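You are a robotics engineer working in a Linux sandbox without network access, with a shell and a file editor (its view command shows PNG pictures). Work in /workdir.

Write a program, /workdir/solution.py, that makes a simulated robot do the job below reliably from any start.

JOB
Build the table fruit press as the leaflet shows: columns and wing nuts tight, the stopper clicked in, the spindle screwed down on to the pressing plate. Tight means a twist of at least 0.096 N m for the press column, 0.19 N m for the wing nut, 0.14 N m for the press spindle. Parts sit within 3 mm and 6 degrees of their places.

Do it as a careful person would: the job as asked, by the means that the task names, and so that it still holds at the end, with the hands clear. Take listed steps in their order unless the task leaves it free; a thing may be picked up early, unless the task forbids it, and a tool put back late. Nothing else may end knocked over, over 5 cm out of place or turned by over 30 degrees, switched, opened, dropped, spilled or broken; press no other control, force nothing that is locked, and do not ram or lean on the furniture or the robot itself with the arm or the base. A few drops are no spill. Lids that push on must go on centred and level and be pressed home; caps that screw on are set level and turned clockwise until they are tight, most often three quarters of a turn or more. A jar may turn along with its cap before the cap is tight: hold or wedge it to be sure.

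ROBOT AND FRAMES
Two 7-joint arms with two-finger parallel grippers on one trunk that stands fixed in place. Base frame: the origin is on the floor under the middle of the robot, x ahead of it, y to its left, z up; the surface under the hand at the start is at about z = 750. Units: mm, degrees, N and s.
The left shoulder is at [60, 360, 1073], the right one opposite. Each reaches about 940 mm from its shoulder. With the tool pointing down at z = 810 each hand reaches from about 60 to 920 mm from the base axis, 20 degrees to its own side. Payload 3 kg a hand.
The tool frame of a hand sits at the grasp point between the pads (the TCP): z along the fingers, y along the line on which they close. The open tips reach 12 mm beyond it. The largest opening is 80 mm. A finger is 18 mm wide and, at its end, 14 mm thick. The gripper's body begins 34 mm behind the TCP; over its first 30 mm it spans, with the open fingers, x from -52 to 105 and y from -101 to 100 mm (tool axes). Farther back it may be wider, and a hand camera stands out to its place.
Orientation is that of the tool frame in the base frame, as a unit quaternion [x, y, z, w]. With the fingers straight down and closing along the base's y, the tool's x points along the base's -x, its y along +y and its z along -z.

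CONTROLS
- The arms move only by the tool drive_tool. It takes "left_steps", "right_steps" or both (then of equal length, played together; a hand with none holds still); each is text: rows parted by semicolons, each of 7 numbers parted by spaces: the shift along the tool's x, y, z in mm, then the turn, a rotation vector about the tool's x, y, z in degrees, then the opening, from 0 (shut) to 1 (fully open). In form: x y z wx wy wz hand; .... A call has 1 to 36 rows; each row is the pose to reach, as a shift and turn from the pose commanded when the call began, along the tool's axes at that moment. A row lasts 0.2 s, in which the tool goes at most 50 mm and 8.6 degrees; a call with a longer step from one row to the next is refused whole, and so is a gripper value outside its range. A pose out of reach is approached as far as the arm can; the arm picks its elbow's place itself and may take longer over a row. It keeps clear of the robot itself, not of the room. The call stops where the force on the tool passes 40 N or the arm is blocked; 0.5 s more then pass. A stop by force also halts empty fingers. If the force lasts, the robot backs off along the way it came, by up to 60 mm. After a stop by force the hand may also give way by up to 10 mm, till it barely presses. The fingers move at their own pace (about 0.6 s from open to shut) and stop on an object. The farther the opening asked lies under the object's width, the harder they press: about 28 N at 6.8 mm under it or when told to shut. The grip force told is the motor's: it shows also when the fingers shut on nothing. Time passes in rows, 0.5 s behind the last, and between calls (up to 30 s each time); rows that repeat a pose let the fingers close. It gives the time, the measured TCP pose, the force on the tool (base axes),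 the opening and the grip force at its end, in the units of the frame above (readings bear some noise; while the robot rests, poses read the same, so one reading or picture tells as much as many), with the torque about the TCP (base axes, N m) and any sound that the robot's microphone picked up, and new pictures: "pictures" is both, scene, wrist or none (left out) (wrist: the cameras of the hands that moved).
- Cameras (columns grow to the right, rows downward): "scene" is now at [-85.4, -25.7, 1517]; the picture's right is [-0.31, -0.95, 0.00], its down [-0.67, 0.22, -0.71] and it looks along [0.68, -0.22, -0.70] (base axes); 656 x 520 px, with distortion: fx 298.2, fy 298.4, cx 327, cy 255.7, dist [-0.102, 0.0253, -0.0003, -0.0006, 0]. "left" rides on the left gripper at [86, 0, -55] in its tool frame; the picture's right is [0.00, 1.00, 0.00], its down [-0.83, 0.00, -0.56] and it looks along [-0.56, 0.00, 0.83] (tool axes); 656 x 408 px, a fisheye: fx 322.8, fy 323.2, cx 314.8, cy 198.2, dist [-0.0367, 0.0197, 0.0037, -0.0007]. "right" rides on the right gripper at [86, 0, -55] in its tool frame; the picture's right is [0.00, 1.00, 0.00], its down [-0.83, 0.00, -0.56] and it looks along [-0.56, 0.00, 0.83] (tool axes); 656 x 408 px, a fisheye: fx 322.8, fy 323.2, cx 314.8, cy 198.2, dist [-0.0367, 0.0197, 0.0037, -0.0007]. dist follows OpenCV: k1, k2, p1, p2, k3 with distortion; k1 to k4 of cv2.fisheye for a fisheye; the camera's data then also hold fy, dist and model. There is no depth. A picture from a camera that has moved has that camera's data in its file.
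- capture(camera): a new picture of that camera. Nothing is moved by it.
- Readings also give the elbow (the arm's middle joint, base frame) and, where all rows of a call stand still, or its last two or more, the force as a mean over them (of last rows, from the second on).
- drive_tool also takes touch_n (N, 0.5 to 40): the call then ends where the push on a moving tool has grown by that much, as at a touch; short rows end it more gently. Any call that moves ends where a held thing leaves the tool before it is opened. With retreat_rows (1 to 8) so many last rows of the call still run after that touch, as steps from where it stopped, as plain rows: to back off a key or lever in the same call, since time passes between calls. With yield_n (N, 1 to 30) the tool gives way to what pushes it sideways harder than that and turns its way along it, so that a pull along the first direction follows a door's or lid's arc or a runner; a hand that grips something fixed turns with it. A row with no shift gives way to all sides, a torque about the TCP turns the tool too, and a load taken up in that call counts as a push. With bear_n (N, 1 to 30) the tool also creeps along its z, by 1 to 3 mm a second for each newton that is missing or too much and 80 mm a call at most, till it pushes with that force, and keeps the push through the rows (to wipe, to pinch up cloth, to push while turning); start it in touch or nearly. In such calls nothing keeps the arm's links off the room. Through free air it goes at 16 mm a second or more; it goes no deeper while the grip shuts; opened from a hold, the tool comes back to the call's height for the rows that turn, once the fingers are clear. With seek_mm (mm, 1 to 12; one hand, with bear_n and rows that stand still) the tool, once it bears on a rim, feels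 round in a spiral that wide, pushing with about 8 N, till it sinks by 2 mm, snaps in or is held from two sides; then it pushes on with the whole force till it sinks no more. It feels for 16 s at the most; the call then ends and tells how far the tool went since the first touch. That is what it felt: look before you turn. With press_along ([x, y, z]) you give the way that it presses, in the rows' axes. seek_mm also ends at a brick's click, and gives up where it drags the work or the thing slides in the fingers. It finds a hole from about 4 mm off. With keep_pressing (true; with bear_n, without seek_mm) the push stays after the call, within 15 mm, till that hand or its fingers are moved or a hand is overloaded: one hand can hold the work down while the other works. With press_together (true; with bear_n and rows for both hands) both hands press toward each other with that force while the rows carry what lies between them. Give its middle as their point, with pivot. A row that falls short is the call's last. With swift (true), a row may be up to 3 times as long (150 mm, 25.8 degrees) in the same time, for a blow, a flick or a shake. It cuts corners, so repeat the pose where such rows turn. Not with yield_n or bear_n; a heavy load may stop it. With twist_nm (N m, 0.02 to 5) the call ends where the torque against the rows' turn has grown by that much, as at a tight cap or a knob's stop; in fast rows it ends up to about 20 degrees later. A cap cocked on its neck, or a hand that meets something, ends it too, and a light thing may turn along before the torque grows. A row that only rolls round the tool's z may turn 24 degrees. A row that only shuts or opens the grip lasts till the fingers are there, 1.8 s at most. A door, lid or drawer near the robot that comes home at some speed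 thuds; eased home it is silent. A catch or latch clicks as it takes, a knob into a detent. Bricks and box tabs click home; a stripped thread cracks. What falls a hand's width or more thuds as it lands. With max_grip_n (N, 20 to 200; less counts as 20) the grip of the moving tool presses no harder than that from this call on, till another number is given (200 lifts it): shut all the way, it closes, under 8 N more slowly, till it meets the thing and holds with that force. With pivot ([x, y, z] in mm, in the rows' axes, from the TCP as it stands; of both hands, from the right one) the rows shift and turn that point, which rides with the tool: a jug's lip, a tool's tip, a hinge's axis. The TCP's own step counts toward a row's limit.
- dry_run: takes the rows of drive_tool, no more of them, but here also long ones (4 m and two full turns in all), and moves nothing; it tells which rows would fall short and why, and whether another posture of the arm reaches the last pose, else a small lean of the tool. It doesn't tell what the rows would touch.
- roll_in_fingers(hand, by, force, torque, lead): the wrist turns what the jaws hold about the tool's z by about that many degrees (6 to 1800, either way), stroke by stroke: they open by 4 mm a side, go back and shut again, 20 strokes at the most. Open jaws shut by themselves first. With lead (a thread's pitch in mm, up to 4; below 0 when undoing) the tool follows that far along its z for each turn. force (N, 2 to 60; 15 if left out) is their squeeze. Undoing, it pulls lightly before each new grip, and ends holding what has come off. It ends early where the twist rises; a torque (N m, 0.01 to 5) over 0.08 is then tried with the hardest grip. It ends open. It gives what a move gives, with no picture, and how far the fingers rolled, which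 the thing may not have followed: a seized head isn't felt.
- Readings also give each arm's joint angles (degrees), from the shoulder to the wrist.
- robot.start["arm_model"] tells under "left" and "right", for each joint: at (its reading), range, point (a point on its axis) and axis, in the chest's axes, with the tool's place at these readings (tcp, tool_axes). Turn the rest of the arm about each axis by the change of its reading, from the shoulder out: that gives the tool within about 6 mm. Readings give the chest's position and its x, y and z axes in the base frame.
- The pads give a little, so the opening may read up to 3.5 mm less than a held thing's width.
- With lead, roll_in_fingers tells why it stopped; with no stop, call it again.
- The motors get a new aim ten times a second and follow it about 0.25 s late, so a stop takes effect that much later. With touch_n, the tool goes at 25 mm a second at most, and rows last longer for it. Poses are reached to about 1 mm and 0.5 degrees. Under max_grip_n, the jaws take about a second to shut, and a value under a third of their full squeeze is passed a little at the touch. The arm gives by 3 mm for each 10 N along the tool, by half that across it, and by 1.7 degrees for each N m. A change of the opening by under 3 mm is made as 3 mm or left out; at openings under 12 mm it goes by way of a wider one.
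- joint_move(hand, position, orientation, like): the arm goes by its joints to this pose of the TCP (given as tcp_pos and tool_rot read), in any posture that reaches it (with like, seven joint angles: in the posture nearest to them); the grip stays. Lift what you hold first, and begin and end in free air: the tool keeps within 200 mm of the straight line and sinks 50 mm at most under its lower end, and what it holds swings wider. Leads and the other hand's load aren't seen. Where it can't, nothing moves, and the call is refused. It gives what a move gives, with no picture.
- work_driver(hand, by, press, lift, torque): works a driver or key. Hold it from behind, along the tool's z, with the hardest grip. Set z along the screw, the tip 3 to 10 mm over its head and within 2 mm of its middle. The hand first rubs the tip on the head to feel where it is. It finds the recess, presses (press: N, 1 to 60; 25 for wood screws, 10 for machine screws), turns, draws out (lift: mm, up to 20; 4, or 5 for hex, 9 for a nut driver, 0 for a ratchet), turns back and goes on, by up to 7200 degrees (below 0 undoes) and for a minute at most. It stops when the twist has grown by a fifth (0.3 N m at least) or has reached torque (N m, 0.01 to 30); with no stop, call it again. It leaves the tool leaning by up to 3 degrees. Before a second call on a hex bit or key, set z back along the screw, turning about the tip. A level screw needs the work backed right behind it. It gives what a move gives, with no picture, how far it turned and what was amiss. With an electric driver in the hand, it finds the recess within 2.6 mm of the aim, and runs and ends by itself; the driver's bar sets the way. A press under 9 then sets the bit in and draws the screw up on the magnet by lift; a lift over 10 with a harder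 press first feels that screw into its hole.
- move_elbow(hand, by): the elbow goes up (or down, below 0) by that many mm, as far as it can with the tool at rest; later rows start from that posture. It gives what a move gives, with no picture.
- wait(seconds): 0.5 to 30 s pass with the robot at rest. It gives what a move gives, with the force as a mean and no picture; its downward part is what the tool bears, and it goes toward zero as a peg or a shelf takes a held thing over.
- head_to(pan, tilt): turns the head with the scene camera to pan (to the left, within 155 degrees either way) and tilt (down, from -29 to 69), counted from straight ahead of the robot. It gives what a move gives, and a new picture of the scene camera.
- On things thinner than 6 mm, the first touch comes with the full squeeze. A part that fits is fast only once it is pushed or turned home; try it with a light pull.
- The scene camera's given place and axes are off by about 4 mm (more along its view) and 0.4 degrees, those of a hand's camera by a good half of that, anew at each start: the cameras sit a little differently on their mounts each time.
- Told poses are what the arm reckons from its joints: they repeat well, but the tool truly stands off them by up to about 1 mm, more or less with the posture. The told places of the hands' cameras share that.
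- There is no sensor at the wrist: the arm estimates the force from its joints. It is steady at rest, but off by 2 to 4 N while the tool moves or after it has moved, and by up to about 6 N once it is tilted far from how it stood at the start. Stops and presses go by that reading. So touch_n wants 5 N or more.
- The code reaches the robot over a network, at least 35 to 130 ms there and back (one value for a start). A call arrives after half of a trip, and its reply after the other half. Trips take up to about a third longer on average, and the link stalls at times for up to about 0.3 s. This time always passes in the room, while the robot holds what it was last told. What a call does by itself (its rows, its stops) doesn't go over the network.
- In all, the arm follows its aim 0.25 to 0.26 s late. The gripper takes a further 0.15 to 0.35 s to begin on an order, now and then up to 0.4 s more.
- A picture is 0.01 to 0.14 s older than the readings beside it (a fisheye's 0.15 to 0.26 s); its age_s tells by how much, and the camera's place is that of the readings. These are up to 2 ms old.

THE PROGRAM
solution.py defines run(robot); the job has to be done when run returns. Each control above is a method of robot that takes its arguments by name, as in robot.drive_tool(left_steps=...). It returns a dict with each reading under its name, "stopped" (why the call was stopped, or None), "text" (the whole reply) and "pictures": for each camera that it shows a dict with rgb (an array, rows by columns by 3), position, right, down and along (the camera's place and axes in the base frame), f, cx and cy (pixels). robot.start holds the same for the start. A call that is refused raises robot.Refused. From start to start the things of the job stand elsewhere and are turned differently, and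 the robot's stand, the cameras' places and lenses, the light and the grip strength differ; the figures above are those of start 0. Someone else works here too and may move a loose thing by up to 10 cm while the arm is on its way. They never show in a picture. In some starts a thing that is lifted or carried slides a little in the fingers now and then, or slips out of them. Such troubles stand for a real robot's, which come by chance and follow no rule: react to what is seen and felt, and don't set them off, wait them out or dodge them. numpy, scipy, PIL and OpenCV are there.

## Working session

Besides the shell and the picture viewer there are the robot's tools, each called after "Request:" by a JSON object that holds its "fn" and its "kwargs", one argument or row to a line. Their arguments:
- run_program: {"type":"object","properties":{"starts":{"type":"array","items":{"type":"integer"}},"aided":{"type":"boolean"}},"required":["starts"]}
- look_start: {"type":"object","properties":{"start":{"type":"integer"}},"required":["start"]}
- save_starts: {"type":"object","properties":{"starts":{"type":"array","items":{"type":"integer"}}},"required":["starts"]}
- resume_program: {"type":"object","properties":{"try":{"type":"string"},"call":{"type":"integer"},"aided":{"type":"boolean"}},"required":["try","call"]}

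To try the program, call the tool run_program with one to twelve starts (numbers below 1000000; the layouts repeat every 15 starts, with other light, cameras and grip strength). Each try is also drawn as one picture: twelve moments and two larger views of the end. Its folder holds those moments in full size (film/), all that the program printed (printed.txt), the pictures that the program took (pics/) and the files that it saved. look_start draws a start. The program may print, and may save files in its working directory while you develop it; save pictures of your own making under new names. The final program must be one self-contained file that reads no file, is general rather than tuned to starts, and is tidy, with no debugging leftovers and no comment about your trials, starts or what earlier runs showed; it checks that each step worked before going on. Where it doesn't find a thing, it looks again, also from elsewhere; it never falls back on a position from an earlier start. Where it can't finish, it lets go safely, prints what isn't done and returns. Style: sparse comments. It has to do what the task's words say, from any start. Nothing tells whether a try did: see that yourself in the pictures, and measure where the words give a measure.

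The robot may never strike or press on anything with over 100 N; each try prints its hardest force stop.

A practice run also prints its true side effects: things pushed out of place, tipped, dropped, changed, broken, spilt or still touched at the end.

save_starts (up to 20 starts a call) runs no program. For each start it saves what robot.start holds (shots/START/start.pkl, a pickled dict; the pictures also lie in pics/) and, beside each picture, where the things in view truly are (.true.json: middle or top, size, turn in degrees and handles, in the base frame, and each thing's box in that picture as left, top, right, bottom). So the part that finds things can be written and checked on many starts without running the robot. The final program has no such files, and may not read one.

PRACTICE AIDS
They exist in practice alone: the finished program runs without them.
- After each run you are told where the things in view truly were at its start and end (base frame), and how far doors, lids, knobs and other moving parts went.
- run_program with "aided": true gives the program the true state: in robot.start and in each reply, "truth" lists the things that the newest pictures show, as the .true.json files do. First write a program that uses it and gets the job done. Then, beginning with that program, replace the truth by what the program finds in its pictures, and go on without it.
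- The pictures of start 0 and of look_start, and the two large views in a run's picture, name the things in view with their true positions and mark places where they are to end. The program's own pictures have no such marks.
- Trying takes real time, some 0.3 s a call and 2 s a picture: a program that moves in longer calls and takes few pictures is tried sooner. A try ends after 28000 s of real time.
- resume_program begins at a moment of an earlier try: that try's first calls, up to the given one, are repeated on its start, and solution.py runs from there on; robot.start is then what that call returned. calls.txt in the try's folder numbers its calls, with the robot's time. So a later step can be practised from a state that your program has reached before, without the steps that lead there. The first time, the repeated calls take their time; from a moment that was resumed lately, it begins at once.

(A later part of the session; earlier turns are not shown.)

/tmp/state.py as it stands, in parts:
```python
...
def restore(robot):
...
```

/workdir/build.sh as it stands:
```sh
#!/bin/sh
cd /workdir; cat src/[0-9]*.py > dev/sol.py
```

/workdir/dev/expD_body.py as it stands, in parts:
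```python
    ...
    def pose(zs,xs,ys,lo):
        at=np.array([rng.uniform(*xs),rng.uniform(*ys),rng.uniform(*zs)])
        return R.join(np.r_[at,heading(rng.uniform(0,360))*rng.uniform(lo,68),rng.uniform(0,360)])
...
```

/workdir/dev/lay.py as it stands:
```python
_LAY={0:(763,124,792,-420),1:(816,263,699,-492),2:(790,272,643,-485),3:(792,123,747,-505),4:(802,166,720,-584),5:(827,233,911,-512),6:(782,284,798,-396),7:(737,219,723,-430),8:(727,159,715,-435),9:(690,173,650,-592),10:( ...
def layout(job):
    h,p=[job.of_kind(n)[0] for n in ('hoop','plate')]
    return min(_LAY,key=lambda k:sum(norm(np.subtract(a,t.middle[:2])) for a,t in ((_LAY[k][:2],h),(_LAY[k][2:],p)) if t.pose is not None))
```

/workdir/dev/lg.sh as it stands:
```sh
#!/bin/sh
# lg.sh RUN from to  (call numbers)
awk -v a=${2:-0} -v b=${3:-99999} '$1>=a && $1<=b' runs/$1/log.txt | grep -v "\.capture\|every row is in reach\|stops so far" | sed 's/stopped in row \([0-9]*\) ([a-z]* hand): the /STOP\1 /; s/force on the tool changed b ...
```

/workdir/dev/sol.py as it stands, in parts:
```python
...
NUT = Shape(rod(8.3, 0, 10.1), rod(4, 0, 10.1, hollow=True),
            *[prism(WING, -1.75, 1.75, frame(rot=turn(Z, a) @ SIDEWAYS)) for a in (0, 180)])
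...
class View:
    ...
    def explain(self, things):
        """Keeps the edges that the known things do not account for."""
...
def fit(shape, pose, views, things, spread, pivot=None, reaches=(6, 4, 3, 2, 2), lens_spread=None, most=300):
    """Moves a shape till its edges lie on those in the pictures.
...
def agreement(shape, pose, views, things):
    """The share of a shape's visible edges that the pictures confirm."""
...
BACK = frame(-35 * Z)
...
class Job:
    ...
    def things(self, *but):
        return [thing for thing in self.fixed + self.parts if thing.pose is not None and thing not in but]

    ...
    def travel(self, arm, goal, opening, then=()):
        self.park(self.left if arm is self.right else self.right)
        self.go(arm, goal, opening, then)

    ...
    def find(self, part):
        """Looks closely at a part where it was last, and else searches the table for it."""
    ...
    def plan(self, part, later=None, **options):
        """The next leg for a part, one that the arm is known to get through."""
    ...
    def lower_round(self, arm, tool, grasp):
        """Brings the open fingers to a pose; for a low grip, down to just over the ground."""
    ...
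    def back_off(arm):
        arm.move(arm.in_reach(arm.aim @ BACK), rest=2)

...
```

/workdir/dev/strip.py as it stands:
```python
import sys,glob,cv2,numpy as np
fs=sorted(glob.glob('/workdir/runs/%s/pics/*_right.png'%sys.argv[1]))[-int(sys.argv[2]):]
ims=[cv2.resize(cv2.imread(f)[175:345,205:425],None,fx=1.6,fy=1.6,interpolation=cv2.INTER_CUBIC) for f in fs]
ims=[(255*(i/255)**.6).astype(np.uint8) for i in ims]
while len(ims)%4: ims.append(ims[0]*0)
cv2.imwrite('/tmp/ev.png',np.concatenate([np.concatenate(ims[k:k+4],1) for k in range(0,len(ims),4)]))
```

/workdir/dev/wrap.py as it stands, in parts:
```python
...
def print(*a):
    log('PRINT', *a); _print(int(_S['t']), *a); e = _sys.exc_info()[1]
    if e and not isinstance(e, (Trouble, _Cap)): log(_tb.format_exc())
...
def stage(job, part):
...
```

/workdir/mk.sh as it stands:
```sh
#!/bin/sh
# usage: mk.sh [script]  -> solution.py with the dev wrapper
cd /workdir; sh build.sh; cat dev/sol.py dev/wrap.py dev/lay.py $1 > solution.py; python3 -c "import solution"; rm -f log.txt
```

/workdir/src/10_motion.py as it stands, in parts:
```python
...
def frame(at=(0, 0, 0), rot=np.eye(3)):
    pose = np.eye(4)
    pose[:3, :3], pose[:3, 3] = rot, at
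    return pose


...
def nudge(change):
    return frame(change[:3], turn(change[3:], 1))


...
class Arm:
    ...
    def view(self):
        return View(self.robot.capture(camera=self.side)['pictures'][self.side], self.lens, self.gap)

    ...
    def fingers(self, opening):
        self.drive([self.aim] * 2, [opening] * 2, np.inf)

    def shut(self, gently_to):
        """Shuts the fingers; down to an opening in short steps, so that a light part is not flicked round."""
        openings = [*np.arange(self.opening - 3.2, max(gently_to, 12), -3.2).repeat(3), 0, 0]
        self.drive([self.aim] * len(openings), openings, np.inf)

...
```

Request:
{"fn": "resume_program", "kwargs": {
  "try": "019_start200",
  "call": 516
}}

```text
start 200: the program ran to its end; ended at 800 s after 34 calls; force stops 0; side effects: none; picture: runs/022_start200/film.png
truly, at the start (base frame, mm): basket slat middle [652.0, 212.0, 808.0], turned 0.0 degrees; basket slat middle [652.0, 166.0, 808.0], turned 0.0 degrees; basket slat middle [652.0, 120.0, 808.0], turned 0.0 degrees; basket slat middle [652.0, 74.0, 808.0], turned 0.0 degrees; basket slat middle [652.0, 28.0, 808.0], turned 0.0 degrees; basket slat middle [708.0, 212.0, 808.0], turned 0.0 degrees; basket slat middle [708.0, 166.0, 808.0], turned 0.0 degrees; basket slat middle [708.0, 120.0, 808.0], turned 0.0 degrees; basket slat middle [708.0, 74.0, 808.0], turned 0.0 degrees; basket slat middle [708.0, 28.0, 808.0], turned 0.0 degrees; basket hoop middle [827.0, 233.0, 771.0], turned 142.0 degrees; pressing plate middle [911.0, -512.0, 811.0], turned -164.0 degrees; cross bar middle [880.0, -160.0, 783.0], turned -90.0 degrees; drain stopper middle [750.0, -530.0, 770.0], turned -110.0 degrees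; press column middle [715.0, -350.0, 825.0], turned -90.0 degrees; press column middle [780.0, -350.0, 825.0], turned -90.0 degrees
truly, at the end (base frame, mm): basket slat middle [690.0, -189.0, 828.0], turned 35.0 degrees; basket slat middle [690.0, -131.0, 828.0], turned -36.0 degrees; basket slat middle [771.0, -131.0, 828.0], turned 36.0 degrees; basket slat middle [746.0, -113.0, 828.0], turned -108.0 degrees; basket slat middle [771.0, -190.0, 828.0], turned -36.0 degrees; basket slat middle [681.0, -160.0, 828.0], turned 0.0 degrees; basket slat middle [715.0, -112.0, 828.0], turned 108.0 degrees; basket slat middle [746.0, -208.0, 828.0], turned -72.0 degrees; basket slat middle [715.0, -208.0, 828.0], turned 71.0 degrees; basket hoop middle [732.0, -160.0, 864.0], turned 90.0 degrees; pressing plate middle [731.0, -160.0, 835.0], turned 93.0 degrees; cross bar middle [732.0, -161.0, 907.0], turned -90.0 degrees; drain stopper middle [660.0, -160.0, 799.0], turned 136.0 degrees; press column middle [731.0, -55.0, 862.0], turned -60.0 degrees; press column middle [730.0, -265.0, 862.0], turned -75.0 degrees; wing nut middle [649.0, -553.0, 772.0], turned 175.0 degrees
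```

```bash
cd /workdir; W=220 sh dev/lg.sh 022_start200 0 99; python3 dev/strip.py 022_start200 12
```

```text
 0 0.0 > find nut
 2 734.5 .r travel/go n3 [600.8 -379.8 867.7] L0 Y180 g79.9 F [-4 -2 -3] T-0.11 q [-2, 17, 0, 129, 0, 33, -182] 
 5 736.8 .r travel/go n8 [567.2 -406.2 868 ] L0 Y75 g79.9 F [0 -2 -3] T-0.06 q [12, 13, -16, 135, 7, 31, -85] 
 6 736.8 EV0 close_in NUT 0.32 [584.2 -381.6 757.6] t90.1 y-97 
 6 736.8 > plan nut
 7 736.8 LEG right c11.8 R [569.7 -385 769.5] L0 Y-7 -> spot[639.3 -554.8 784.2] L56 Y-75 grip[8.2 10.1 14 ] w27.0 short7.5
 7 736.8 > pick nut
 9 769.3 .r travel/go n9 [569.7 -385.2 803.9] L0 Y-7 g39.3 F [-2 -2 -3] T0.03 q [22, 24, -22, 133, 22, 24, -11] 
 10 769.3 EV1 fit:pick NUT 0.00 [584.1 -381.7 757.6] t90.1 y-97 d[-0.2 -0.1 0 ] r[0 0 -0] 
 10 769.3 still True
 11 770.2 .r pick/lower_round n1 [569.9 -385.1 793.9] L0 Y-7 g39.3 F [-1 -2 -1] T0.02 q [21, 26, -21, 133, 24, 23, -12] 
 12 771.9 .r lower_round/feel n6 [569.4 -385.4 769.2] L0 Y-7 g39.3 F [-1 -4 -2] T0.07 q [19, 29, -18, 132, 26, 20, -14] 
 13 776.4 .r pick/shut n17 [569 -385.3 770 ] L1 Y-7 g25.8 F [-1 -3 0] T-0.02 q [19, 29, -18, 132, 26, 20, -14] 
 14 777.3 .r transfer/pick n2 [568.6 -385.4 793.5] L1 Y-7 g25.8 F [1 -2 -4] T-0.06 q [21, 26, -21, 133, 24, 22, -12] 
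 14 777.3 > put
 16 781.1 .r travel/go n16 [639 -555.3 795.2] L55 Y-75 g25.8 F [-3 -1 -4] T-0.43 q [-14, 62, -24, 70, 53, 102, 24] 
 17 781.1 EV2 see_load NUT 0.09 [643.6 -551.8 776.3] t34.2 y-153 d[0 0 0] r[0 0 0] 
 17 781.1 > enter
 18 782.0 .r put/enter n1 [638.6 -555.1 790.9] L56 Y-75 g25.8 F [-3 -1 -4] T-0.28 q [-14, 63, -23, 69, 53, 102, 25] 
 19 783.3 .r enter/feel n5 [639.2 -554.9 784.6] L56 Y-75 g25.8 F [-2 0 -4] T-0.23 q [-15, 63, -23, 69, 53, 102, 25] STOP4 touch
 19 783.3 < enter True left -0.3
 20 784.7 .r let_go/fingers n2 [639.1 -554.9 784.8] L56 Y-75 g38.6 F [-2 0 -4] T-0.24 q [-15, 63, -23, 69, 53, 102, 25] 
 21 786.0 .r let_go/back_off n4 [646.3 -583 804.5] L56 Y-75 g38.6 F [-2 -1 -2] T-0.35 q [-18, 65, -23, 61, 52, 106, 27] 
 21 786.0 > find nut
 23 788.9 .r travel/go n11 [623.8 -527.5 884.7] L0 Y-45 g79.8 F [0 -2 -3] T-0.02 q [21, 27, -38, 117, 25, 43, 11] 
 26 791.2 .r travel/go n8 [629 -568.4 884.3] L0 Y60 g79.8 F [-1 -1 -1] T0.03 q [0, 25, -21, 114, 13, 41, -88] 
 27 791.2 EV3 close_in NUT 0.34 [649.7 -554.6 761.5] t1.2 y-95 
 27 791.2 > plan nut
 28 791.2 LEG right c0.3 [649.4 -554.4 775.2] L1 Y85 -> seat[730.6 -55.5 933.1] L0 Y150 grip[0 0 13.7] w16.1 short0
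 28 791.2 > find nut
 30 797.1 .r travel/go n5 [636.2 -577.6 882 ] L0 Y60 g79.8 F [0 -2 -2] T0.02 q [0, 27, -20, 112, 14, 42, -90] 
 33 799.5 .r travel/go n8 [630.6 -535.6 881.8] L0 Y-45 g79.8 F [0 -2 -3] T-0.02 q [20, 29, -38, 116, 26, 43, 10] 
 34 799.5 EV4 close_in NUT 0.38 [649.2 -554.3 761.3] t0.0 y-94 
```

View /tmp/ev.png

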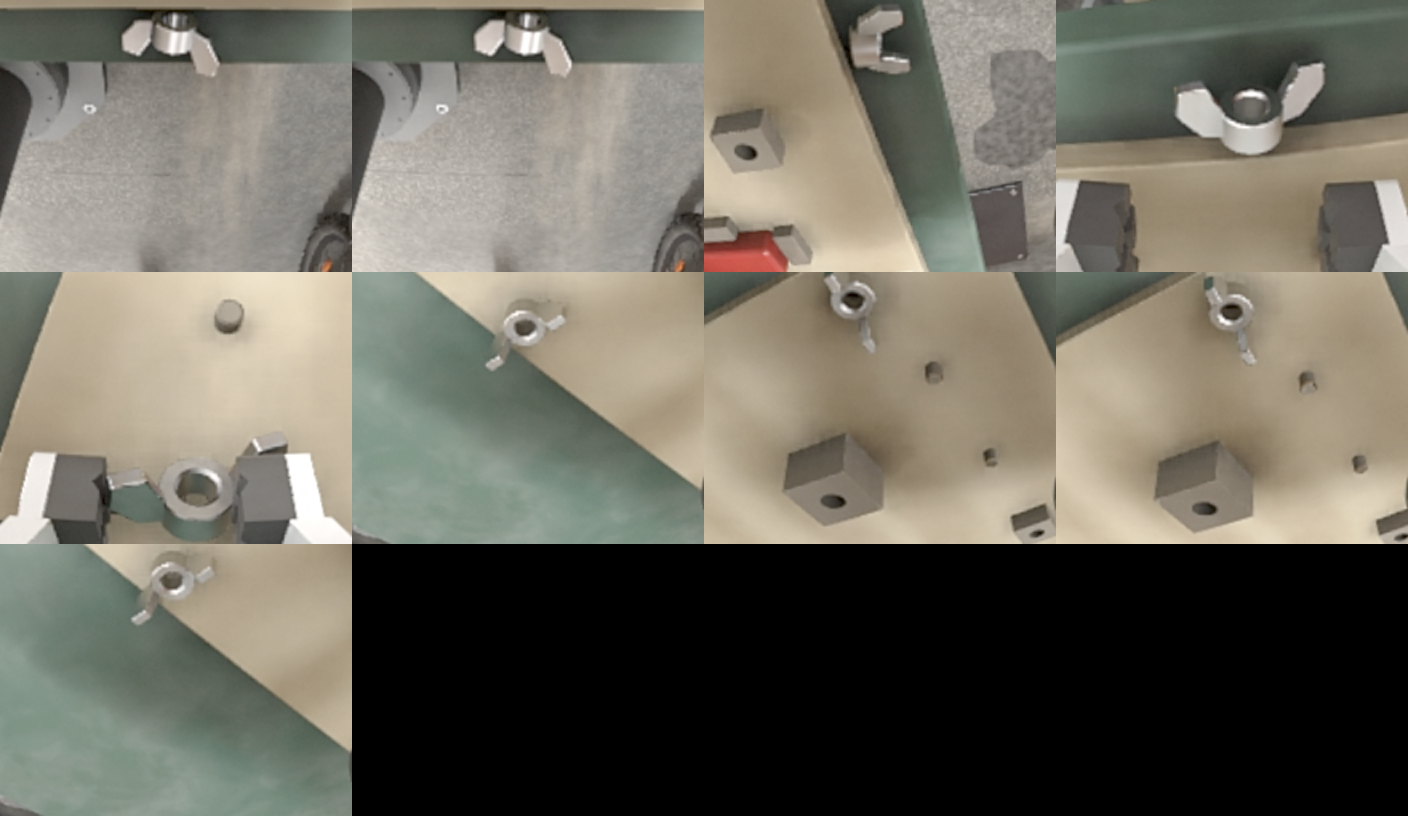

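```bash
cd /workdir; cat > /tmp/exp.py <<'EOF'
def script(robot):
    j,part=restore(robot); arm=j.right
    j.find(part); leg=j.plan(part); g=leg.grasp
    for off in ((0,0,0,0,0,5),(0,0,0,0,0,-5),(1.2,0,0,0,0,0),(-1.2,0,0,0,0,0),(0,1.5,0,0,0,0),(0,-1.5,0,0,0,0),(0,0,-1,0,0,0),(0,0,1,0,0,0),(2.4,0,0,0,0,0),(-2.4,0,0,0,0,0)):
        j.travel(arm,part.pose@g.pose@BACK,g.opening); v=arm.view(); p0=part.pose
        part.pose=fit(NUT,part.pose,[v],j.things(part),(2,2,.01,.01,.01,4),frame(part.pose[:3,3]),(6,4,3,2))
        ag=agreement(NUT,part.pose,[v],j.things(part)) if v.explain(j.things(part)) is None else 0
        tool=part.pose@g.pose@nudge(np.array(off,float))
        j.lower_round(arm,tool,g); arm.shut(g.width-6); print(off,'moved',(part.pose-p0)[:2,3],'ag %.2f'%ag,'gap',arm.gap,arm.stopped); arm.view()
        if abs(arm.gap-g.width)>4: break
        arm.fingers(g.opening); j.back_off(arm)
EOF
sh mk.sh "/tmp/state.py /tmp/exp.py"
```

```text
(no output)
```

Request:
{"fn": "resume_program", "kwargs": {
  "try": "019_start200",
  "call": 516
}}

```text
start 200: the program ran to its end; ended at 787 s after 23 calls; force stops 0; side effects: tp nut1 is still touched; picture: runs/023_start200/film.png
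truly, at the start (base frame, mm): basket slat middle [652.0, 212.0, 808.0], turned 0.0 degrees; basket slat middle [652.0, 166.0, 808.0], turned 0.0 degrees; basket slat middle [652.0, 120.0, 808.0], turned 0.0 degrees; basket slat middle [652.0, 74.0, 808.0], turned 0.0 degrees; basket slat middle [652.0, 28.0, 808.0], turned 0.0 degrees; basket slat middle [708.0, 212.0, 808.0], turned 0.0 degrees; basket slat middle [708.0, 166.0, 808.0], turned 0.0 degrees; basket slat middle [708.0, 120.0, 808.0], turned 0.0 degrees; basket slat middle [708.0, 74.0, 808.0], turned 0.0 degrees; basket slat middle [708.0, 28.0, 808.0], turned 0.0 degrees; basket hoop middle [827.0, 233.0, 771.0], turned 142.0 degrees; pressing plate middle [911.0, -512.0, 811.0], turned -164.0 degrees; cross bar middle [880.0, -160.0, 783.0], turned -90.0 degrees; drain stopper middle [750.0, -530.0, 770.0], turned -110.0 degrees; press column middle [715.0, -350.0, 825.0], turned -90.0 degrees; press column middle [780.0, -350.0, 825.0], turned -90.0 degrees
truly, at the end (base frame, mm): basket slat middle [690.0, -189.0, 828.0], turned 35.0 degrees; basket slat middle [690.0, -131.0, 828.0], turned -36.0 degrees; basket slat middle [771.0, -131.0, 828.0], turned 36.0 degrees; basket slat middle [746.0, -113.0, 828.0], turned -108.0 degrees; basket slat middle [771.0, -190.0, 828.0], turned -36.0 degrees; basket slat middle [681.0, -160.0, 828.0], turned 0.0 degrees; basket slat middle [715.0, -112.0, 828.0], turned 108.0 degrees; basket slat middle [746.0, -208.0, 828.0], turned -72.0 degrees; basket slat middle [715.0, -208.0, 828.0], turned 71.0 degrees; basket hoop middle [732.0, -160.0, 864.0], turned 90.0 degrees; pressing plate middle [731.0, -160.0, 835.0], turned 93.0 degrees; cross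 bar middle [732.0, -161.0, 907.0], turned -90.0 degrees; drain stopper middle [660.0, -160.0, 799.0], turned 136.0 degrees; press column middle [731.0, -55.0, 862.0], turned -60.0 degrees; press column middle [730.0, -265.0, 862.0], turned -75.0 degrees; wing nut middle [577.0, -376.0, 761.0], turned -165.0 degrees
776 (0, 0, 0, 0, 0, 5) moved [1.9 0.1] ag 0.40 gap 24.5 
786 (0, 0, 0, 0, 0, -5) moved [-0.7 -0. ] ag 0.10 gap 10.4
```

```bash
cd /workdir; W=220 sh dev/lg.sh 023_start200 7 99; python3 dev/strip.py 023_start200 4
```

```text
 7 736.7 LEG right c11.3 R [568.9 -385.1 769.4] L16 Y1 -> spot[639.3 -556 782.8] L51 Y-71 grip[8.6 9.9 14.6] w27.0 short7.5
 9 769.0 .r travel/go n8 [558.4 -385.6 803.3] L16 Y1 g39.3 F [-1 -4 -2] T0.10 q [5, 22, 0, 142, 46, -1, -42] 
 10 769.0 EV1 fit:script NUT 0.00 [586.2 -381.4 757.8] t91.4 y-95 d[1.9 0.1 0 ] r[0 0 2.1] 
 11 769.9 .r script/lower_round n1 [564.4 -385.5 792.5] L16 Y-2 g39.3 F [-1 -3 -1] T0.14 q [1, 25, 3, 139, 48, -1, -43] 
 12 771.7 .r lower_round/feel n6 [571.3 -386.5 769.3] L16 Y-2 g39.3 F [0 -4 -2] T0.16 q [-3, 29, 7, 137, 49, -4, -44] 
 13 776.0 .r script/shut n17 [570.4 -385.8 769.4] L16 Y-2 g24.5 F [-3 -2 -1] T-0.06 q [-2, 29, 7, 137, 49, -4, -44] 
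 13 776.0 PRINT (0, 0, 0, 0, 0, 5) moved [1.9 0.1] ag 0.40 gap 24.5 
 15 777.4 .r script/fingers n2 [571.6 -386 769.4] L16 Y-2 g38.5 F [-1 -2 -1] T-0.05 q [-2, 29, 6, 137, 49, -4, -44] 
 16 778.7 .r script/back_off n4 [561.2 -386.5 802.7] L16 Y-2 g38.5 F [1 -1 -2] T0.05 q [4, 22, 0, 141, 47, 0, -41] 
 18 779.9 .r travel/go n3 [561.2 -386.2 802.5] L16 Y3 g38.5 F [2 -2 -2] T0.11 q [1, 22, 2, 141, 46, -1, -45] 
 19 779.9 EV2 fit:script NUT 0.00 [585.5 -381.4 757.8] t91.4 y-93 d[-0.7 0 0 ] r[0 0 1.8] 
 20 780.8 .r script/lower_round n1 [564.3 -386.2 792.8] L16 Y10 g38.5 F [-1 -3 -3] T0.05 q [-1, 24, 5, 140, 43, -2, -50] 
 21 782.6 .r lower_round/feel n6 [570.4 -387.3 769.5] L16 Y10 g38.5 F [0 0 -2] T0.00 q [-5, 29, 9, 138, 43, -5, -52] 
 22 786.7 .r script/shut n17 [567.8 -386.8 769.2] L16 Y10 g10.4 F [-6 -1 -2] T0.09 q [-5, 29, 9, 138, 43, -5, -52] 
 22 786.7 PRINT (0, 0, 0, 0, 0, -5) moved [-0.7 0 ] ag 0.10 gap 10.4 
```

View /tmp/ev.png

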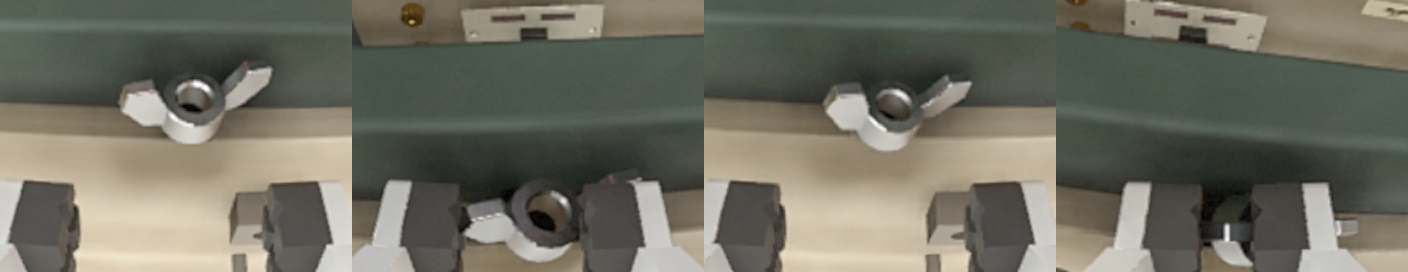

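```bash
cd /workdir; cat > /tmp/exp.py <<'EOF'
def script(robot):
    j,part=restore(robot); lr=Job.lower_round; n=[0]
    def bad(s,arm,tool,grasp):
        n[0]+=1
        return lr(s,arm,tool@nudge(np.array([2.5,0,0,0,0,-12.]))if n[0]==1 else tool,grasp)
    Job.lower_round=bad
    stage(j,part)
EOF
sh mk.sh "/tmp/state.py /tmp/exp.py"
```

```text
(no output)
```

Request:
{"fn": "resume_program", "kwargs": {
  "try": "019_start200",
  "call": 516
}}

```text
start 200: the program ran to its end; ended at 1016 s after 103 calls; force stops 0; side effects: none; picture: runs/024_start200/film.png
truly, at the start (base frame, mm): basket slat middle [652.0, 212.0, 808.0], turned 0.0 degrees; basket slat middle [652.0, 166.0, 808.0], turned 0.0 degrees; basket slat middle [652.0, 120.0, 808.0], turned 0.0 degrees; basket slat middle [652.0, 74.0, 808.0], turned 0.0 degrees; basket slat middle [652.0, 28.0, 808.0], turned 0.0 degrees; basket slat middle [708.0, 212.0, 808.0], turned 0.0 degrees; basket slat middle [708.0, 166.0, 808.0], turned 0.0 degrees; basket slat middle [708.0, 120.0, 808.0], turned 0.0 degrees; basket slat middle [708.0, 74.0, 808.0], turned 0.0 degrees; basket slat middle [708.0, 28.0, 808.0], turned 0.0 degrees; basket hoop middle [827.0, 233.0, 771.0], turned 142.0 degrees; pressing plate middle [911.0, -512.0, 811.0], turned -164.0 degrees; cross bar middle [880.0, -160.0, 783.0], turned -90.0 degrees; drain stopper middle [750.0, -530.0, 770.0], turned -110.0 degrees; press column middle [715.0, -350.0, 825.0], turned -90.0 degrees; press column middle [780.0, -350.0, 825.0], turned -90.0 degrees
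truly, at the end (base frame, mm): basket slat middle [690.0, -189.0, 828.0], turned 35.0 degrees; basket slat middle [690.0, -131.0, 828.0], turned -36.0 degrees; basket slat middle [771.0, -131.0, 828.0], turned 36.0 degrees; basket slat middle [746.0, -113.0, 828.0], turned -108.0 degrees; basket slat middle [771.0, -190.0, 828.0], turned -36.0 degrees; basket slat middle [681.0, -160.0, 828.0], turned 0.0 degrees; basket slat middle [715.0, -112.0, 828.0], turned 108.0 degrees; basket slat middle [746.0, -208.0, 828.0], turned -72.0 degrees; basket slat middle [715.0, -208.0, 828.0], turned 71.0 degrees; basket hoop middle [732.0, -160.0, 864.0], turned 89.0 degrees; pressing plate middle [731.0, -160.0, 835.0], turned 93.0 degrees; cross bar middle [732.0, -161.0, 907.0], turned -90.0 degrees; drain stopper middle [660.0, -160.0, 799.0], turned 136.0 degrees; press column middle [731.0, -55.0, 862.0], turned -60.0 degrees; press column middle [730.0, -265.0, 862.0], turned -75.0 degrees; wing nut middle [636.0, -536.0, 772.0], turned 65.0 degrees
777 nut: it turned in the fingers
830 nut: it turned in the fingers
922 nut: it turned in the fingers
```

```bash
cd /workdir; W=200 sh dev/lg.sh 024_start200 7 199 | grep -v "travel/go\|> "; python3 dev/strip.py 024_start200 12
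```

```text
 10 769.3 EV1 fit:pick NUT 0.00 [584.3 -381.1 757.6] t90.1 y-97 d[0.1 0.4 0 ] r[0 0 -0.3] 
 10 769.3 still True
 11 770.4 .r bad/lower_round n2 [567.5 -384.8 793.8] L0 Y5 g39.3 F [-1 0 -2] T-0.05 q [19, 25, -19, 134, 21, 22, -23] 
 12 772.1 .r lower_round/feel n6 [566.9 -384.3 768.6] L0 Y5 g39.3 F [0 -4 -3] T0.11 q [17, 29, -16, 133, 24, 20, -25] 
 13 776.3 .r pick/shut n17 [566.8 -384.1 769.4] L0 Y5 g9.7 F [-1 -2 0] T-0.02 q [17, 29, -16, 133, 23, 20, -24] 
 14 777.2 .r transfer/pick n2 [566.6 -384 793 ] L0 Y5 g9.7 F [1 -1 -4] T-0.03 q [19, 25, -19, 134, 21, 22, -22] 
 14 777.2 PRINT nut: it turned in the fingers
 17 781.3 EV2 see_load NUT 0.09 [647.8 -536.8 779.4] t90.0 y-30 d[0 0 0] r[0 0 0] 
 18 782.1 .r put/enter n1 [644.2 -555 787.3] L3 Y60 g9.7 F [-1 -2 -2] T-0.02 q [-1, 39, -17, 108, 18, 38, -91] 
 19 783.5 .r enter/feel n5 [644.4 -555.5 778.7] L3 Y60 g9.2 F [0 -2 -4] T-0.01 q [-1, 40, -17, 107, 20, 37, -91] STOP4 touch
 19 783.5 < enter True left -2.5
 20 785.0 .r let_go/fingers n2 [644.4 -555.4 779.1] L3 Y60 g39.3 F [0 -2 -4] T-0.02 q [-1, 40, -17, 108, 20, 37, -91] 
 21 786.4 .r let_go/back_off n4 [646.2 -556.7 814.6] L3 Y60 g39.3 F [0 -2 -2] T-0.08 q [0, 36, -18, 108, 18, 41, -90] 
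 22 787.3 .r free_hand/fingers n2 [646.1 -556.6 814.4] L3 Y60 g39.3 F [0 -2 -2] T-0.08 q [0, 36, -18, 108, 18, 41, -90] 
 23 788.7 .r free_hand/back_off n4 [647.8 -557.4 849.5] L3 Y60 g39.3 F [-1 -3 -3] T-0.07 q [0, 32, -19, 108, 16, 44, -89] 
 29 792.6 EV3 close_in NUT 0.32 [651.4 -536.3 769.5] t80.9 y-61 
 33 822.5 EV4 fit:pick NUT 0.00 [652.3 -536.3 769.5] t80.9 y-62 d[0.9 0 0 ] r[0 0 -1.8] 
 33 822.5 still True
 34 823.4 .r bad/lower_round n1 [635.5 -539.3 808.9] L6 Y28 g39.3 F [-2 -2 -2] T0.07 q [1, 33, -18, 116, 29, 29, -67] 
 35 825.1 .r lower_round/feel n6 [637.4 -538.9 785.3] L6 Y28 g39.3 F [0 -2 -1] T0.04 q [0, 36, -16, 115, 31, 27, -68] 
 36 829.3 .r pick/shut n17 [637.9 -537.9 784.4] L6 Y28 g9.7 F [-1 -1 -4] T-0.04 q [0, 36, -17, 115, 31, 27, -67] STOP16 held thing left the tool; the commanded pose is now the measured one 
 37 830.2 .r transfer/pick n2 [637.4 -537.6 808.6] L6 Y28 g9.7 F [-1 -1 -3] T-0.09 q [1, 33, -18, 116, 29, 29, -66] 
 37 830.2 PRINT nut: it turned in the fingers
 40 832.7 EV5 see_load NUT 0.09 [647.4 -537.1 779.4] t83.4 y-31 d[0 0 0] r[0 0 0] 
 41 833.7 .r put/enter n1 [635.4 -546.2 789.4] L9 Y59 g9.7 F [0 -2 -1] T0.09 q [-10, 34, -7, 117, 27, 24, -99] 
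 42 835.0 .r enter/feel n5 [634.9 -546.4 782.7] L9 Y59 g9.7 F [-1 -1 -0] T0.10 q [-10, 35, -7, 116, 28, 24, -100] STOP4 touch
 42 835.0 < enter True left -0.7
 43 836.7 .r let_go/fingers n2 [634.9 -546.4 782.7] L9 Y59 g38.6 F [-1 -1 -0] T0.10 q [-10, 35, -7, 116, 28, 24, -100] 
 44 838.0 .r let_go/back_off n4 [629.8 -549.3 816.7] L9 Y59 g38.6 F [-1 -2 -2] T0.02 q [-9, 30, -8, 119, 26, 27, -98] 
 45 839.0 .r free_hand/fingers n2 [629.9 -549.3 816.7] L9 Y59 g38.6 F [-1 -2 -2] T0.02 q [-9, 30, -8, 119, 26, 27, -98] 
 46 840.3 .r free_hand/back_off n4 [624.8 -552.7 851.3] L9 Y59 g38.6 F [0 -1 -4] T0.06 q [-9, 25, -10, 120, 23, 30, -97] 
 52 844.8 EV6 close_in NUT 0.29 [637.7 -534.9 770.8] t97.3 y59 
 58 880.2 EV7 close_in NUT 0.27 [638.2 -534.8 770.3] t94.6 y58 
 62 914.6 EV8 fit:pick NUT 0.00 [638.4 -534.5 770.3] t94.6 y56 d[0.1 0.3 0 ] r[0 0 -2.4] 
 62 914.6 still True
 63 915.5 .r bad/lower_round n1 [661 -541.7 804.1] L20 Y154 g39.6 F [0 -2 -2] T-0.12 q [-17, 45, 0, 89, 2, 65, -173] 
 64 917.2 .r lower_round/feel n6 [654.6 -538.8 780.9] L20 Y154 g39.6 F [0 -1 -0] T0.09 q [-18, 46, 0, 90, 2, 62, -173] 
 65 921.4 .r pick/shut n17 [654.1 -538.5 780.7] L20 Y154 g9.5 F [-1 -2 -2] T-0.04 q [-17, 46, 0, 91, 2, 62, -173] 
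 66 922.4 .r transfer/pick n2 [654 -538.3 804.4] L20 Y154 g9.5 F [-1 -2 -4] T-0.19 q [-18, 43, 0, 91, 2, 64, -172] 
 66 922.4 PRINT nut: it turned in the fingers
 69 927.3 EV9 see_load NUT 0.09 [651.2 -550.6 780 ] t93.2 y-120 d[0 0 0] r[0 0 0] 
 70 928.2 .r put/enter n1 [634.9 -549.4 786.7] L20 Y-23 g9.5 F [-1 -3 -4] T0.17 q [-1, 36, -11, 120, 58, 8, -43] 
 71 929.4 .r enter/feel n5 [635.3 -549.3 780.2] L20 Y-24 g9.5 F [0 -2 -3] T0.19 q [0, 37, -12, 119, 61, 8, -44] STOP3 touch
 71 929.4 < enter True left -0.1
 72 930.8 .r let_go/fingers n2 [635.4 -549.3 780.3] L20 Y-24 g38.5 F [0 -2 -3] T0.19 q [0, 37, -12, 119, 61, 8, -44] 
 73 932.1 .r let_go/back_off n4 [623.6 -547.8 813.6] L20 Y-24 g38.5 F [-1 -4 -3] T0.18 q [2, 31, -15, 124, 57, 10, -41] 
 74 933.1 .r free_hand/fingers n2 [623.6 -547.8 813.4] L20 Y-24 g38.5 F [-1 -4 -3] T0.19 q [2, 31, -15, 124, 57, 10, -41] 
 75 934.4 .r free_hand/back_off n4 [612.1 -546.4 846.2] L20 Y-24 g38.5 F [0 -2 -3] T0.07 q [6, 25, -20, 128, 52, 12, -36] 
 81 939.1 EV10 close_in NUT 0.30 [659.9 -551.9 769.8] t91.2 y-147 
 85 972.4 EV11 fit:pick NUT 0.00 [659.8 -552.1 769.8] t91.2 y-148 d[-0.2 -0.2 0 ] r[0 0 -1] 
 85 972.4 still True
 86 973.3 .r bad/lower_round n1 [642.4 -537.2 804.5] L16 Y-50 g38.9 F [1 -4 -1] T0.19 q [24, 40, -36, 120, 40, 17, 9] 
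 87 975.1 .r lower_round/feel n6 [647.6 -542.9 782.2] L16 Y-50 g38.9 F [0 -4 0] T0.07 q [20, 44, -33, 117, 41, 15, 8] 
 88 979.2 .r pick/shut n17 [647.7 -543 782.1] L16 Y-50 g25.2 F [0 -4 0] T0.07 q [20, 44, -33, 117, 41, 15, 7] 
 89 980.2 .r transfer/pick n2 [647.1 -543.2 805.6] L16 Y-50 g25.2 F [1 -3 -3] T0.04 q [24, 41, -37, 118, 41, 18, 8] 
 92 982.8 EV12 see_load NUT 0.09 [641.3 -549.9 775 ] t23.9 y179 d[0 0 0] r[0 0 0] 
 93 983.8 .r put/enter n1 [634.4 -553.9 788.9] L51 Y-101 g25.2 F [-1 -1 -3] T-0.02 q [-14, 46, -19, 101, 70, 73, 24] 
 94 984.9 .r enter/feel n5 [634.2 -553.8 782.9] L51 Y-101 g15.5 F [-1 -2 -2] T-0.06 q [-14, 46, -19, 100, 70, 73, 24] STOP3 touch
 94 984.9 < enter True left 0.4
 95 986.3 .r let_go/fingers n2 [634.3 -554.3 783.7] L51 Y-101 g38.5 F [-1 -2 -2] T-0.11 q [-14, 46, -19, 100, 70, 73, 24] 
 96 987.6 .r let_go/back_off n4 [625.3 -579.5 804.9] L51 Y-101 g38.5 F [-1 0 -2] T-0.18 q [-15, 45, -20, 100, 67, 76, 25] 
 102 992.4 EV13 close_in NUT 0.31 [635.8 -536.2 761.3] t0.0 y154 
```

View /tmp/ev.png

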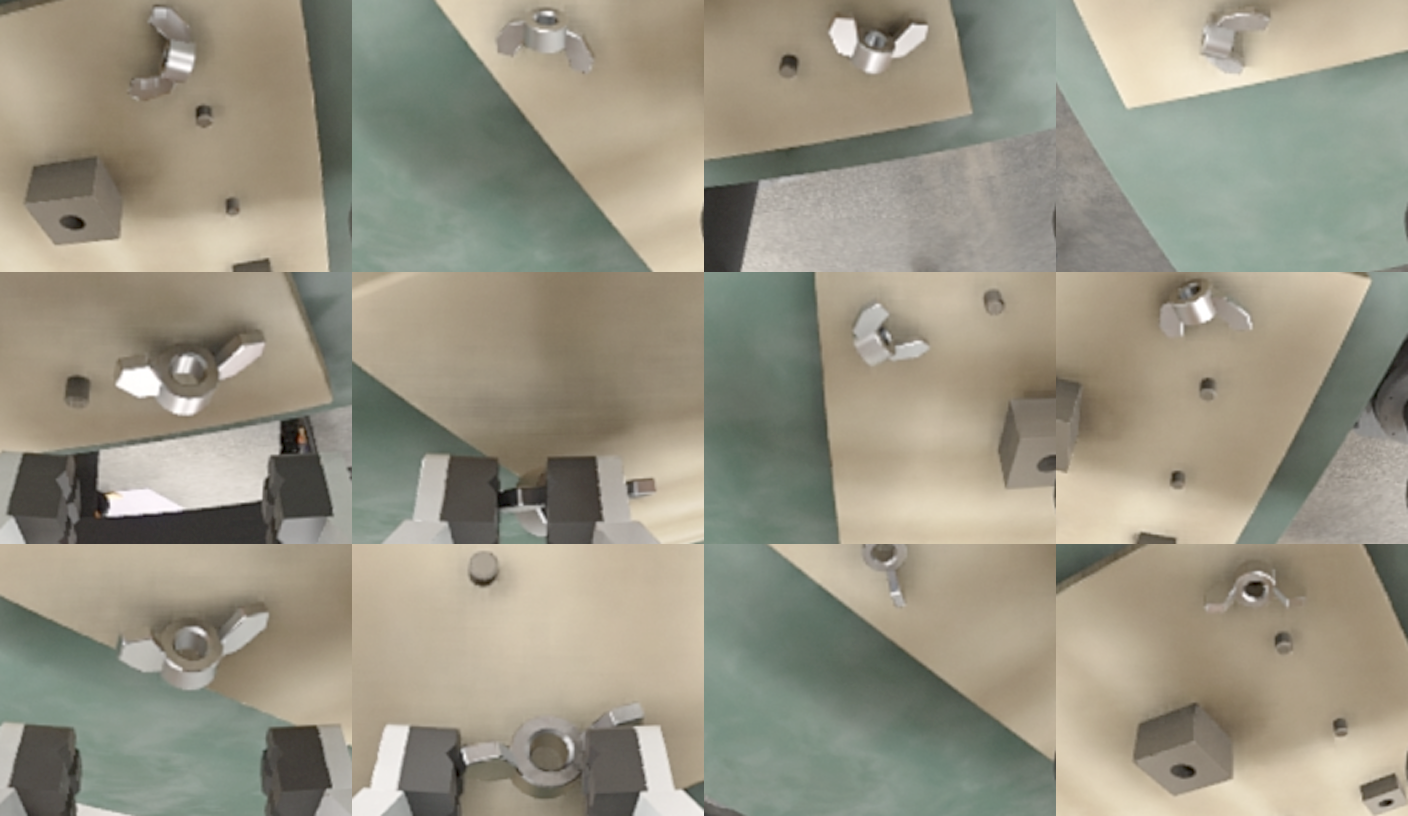

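```bash
cd /workdir; grep LEG runs/024_start200/log.txt; ls runs/024_start200/pics | tail -25 | tr '\n' ' '
```

```text
   7  736.8 LEG right c11.8 R [ 569.7 -385.1  769.5] L0 Y-7 -> spot[ 639.2 -554.8  784.2] L56 Y-75 grip[ 8.3 10.1 14. ] w27.0 short7.5
  30  792.6 LEG right c10.8 R [ 636.8 -539.   785. ] L6 Y29 -> spot[ 649.9 -553.8  784.8] L51 Y-78 grip[-8.4 11.4 16.2] w27.0 short9
  59  880.2 LEG right c11.0 R [ 654.  -537.8  781.1] L20 Y156 -> spot[ 634.6 -553.2  782.5] L51 Y-102 grip[ 8.6  9.9 14.2] w27.0 short7.5
  82  939.1 LEG right c10.9 R [ 647.2 -542.5  781.5] L16 Y-49 -> spot[ 634.6 -553.1  782.9] L51 Y-101 grip[ 8.7  9.9 14.6] w27.0 short7.5
 103  992.4 LEG right c0.9  [ 635.8 -536.2  775. ] L0 Y-26 -> seat[730.6 -55.5 933.1] L0 Y150 grip[ 0.   0.  13.7] w16.1 short0
607_right.png 616_right.json 616_right.png 619_right.json 619_right.png 623_right.json 623_right.png 626_right.json 626_right.png 630_right.json 630_right.png 638_right.json 638_right.png 647_right.json 647_right.png 650_right.json 650_right.png 655_right.json 655_right.png 662_right.json 662_right.png 669_right.json 669_right.png 672_right.json 672_right.png 
```

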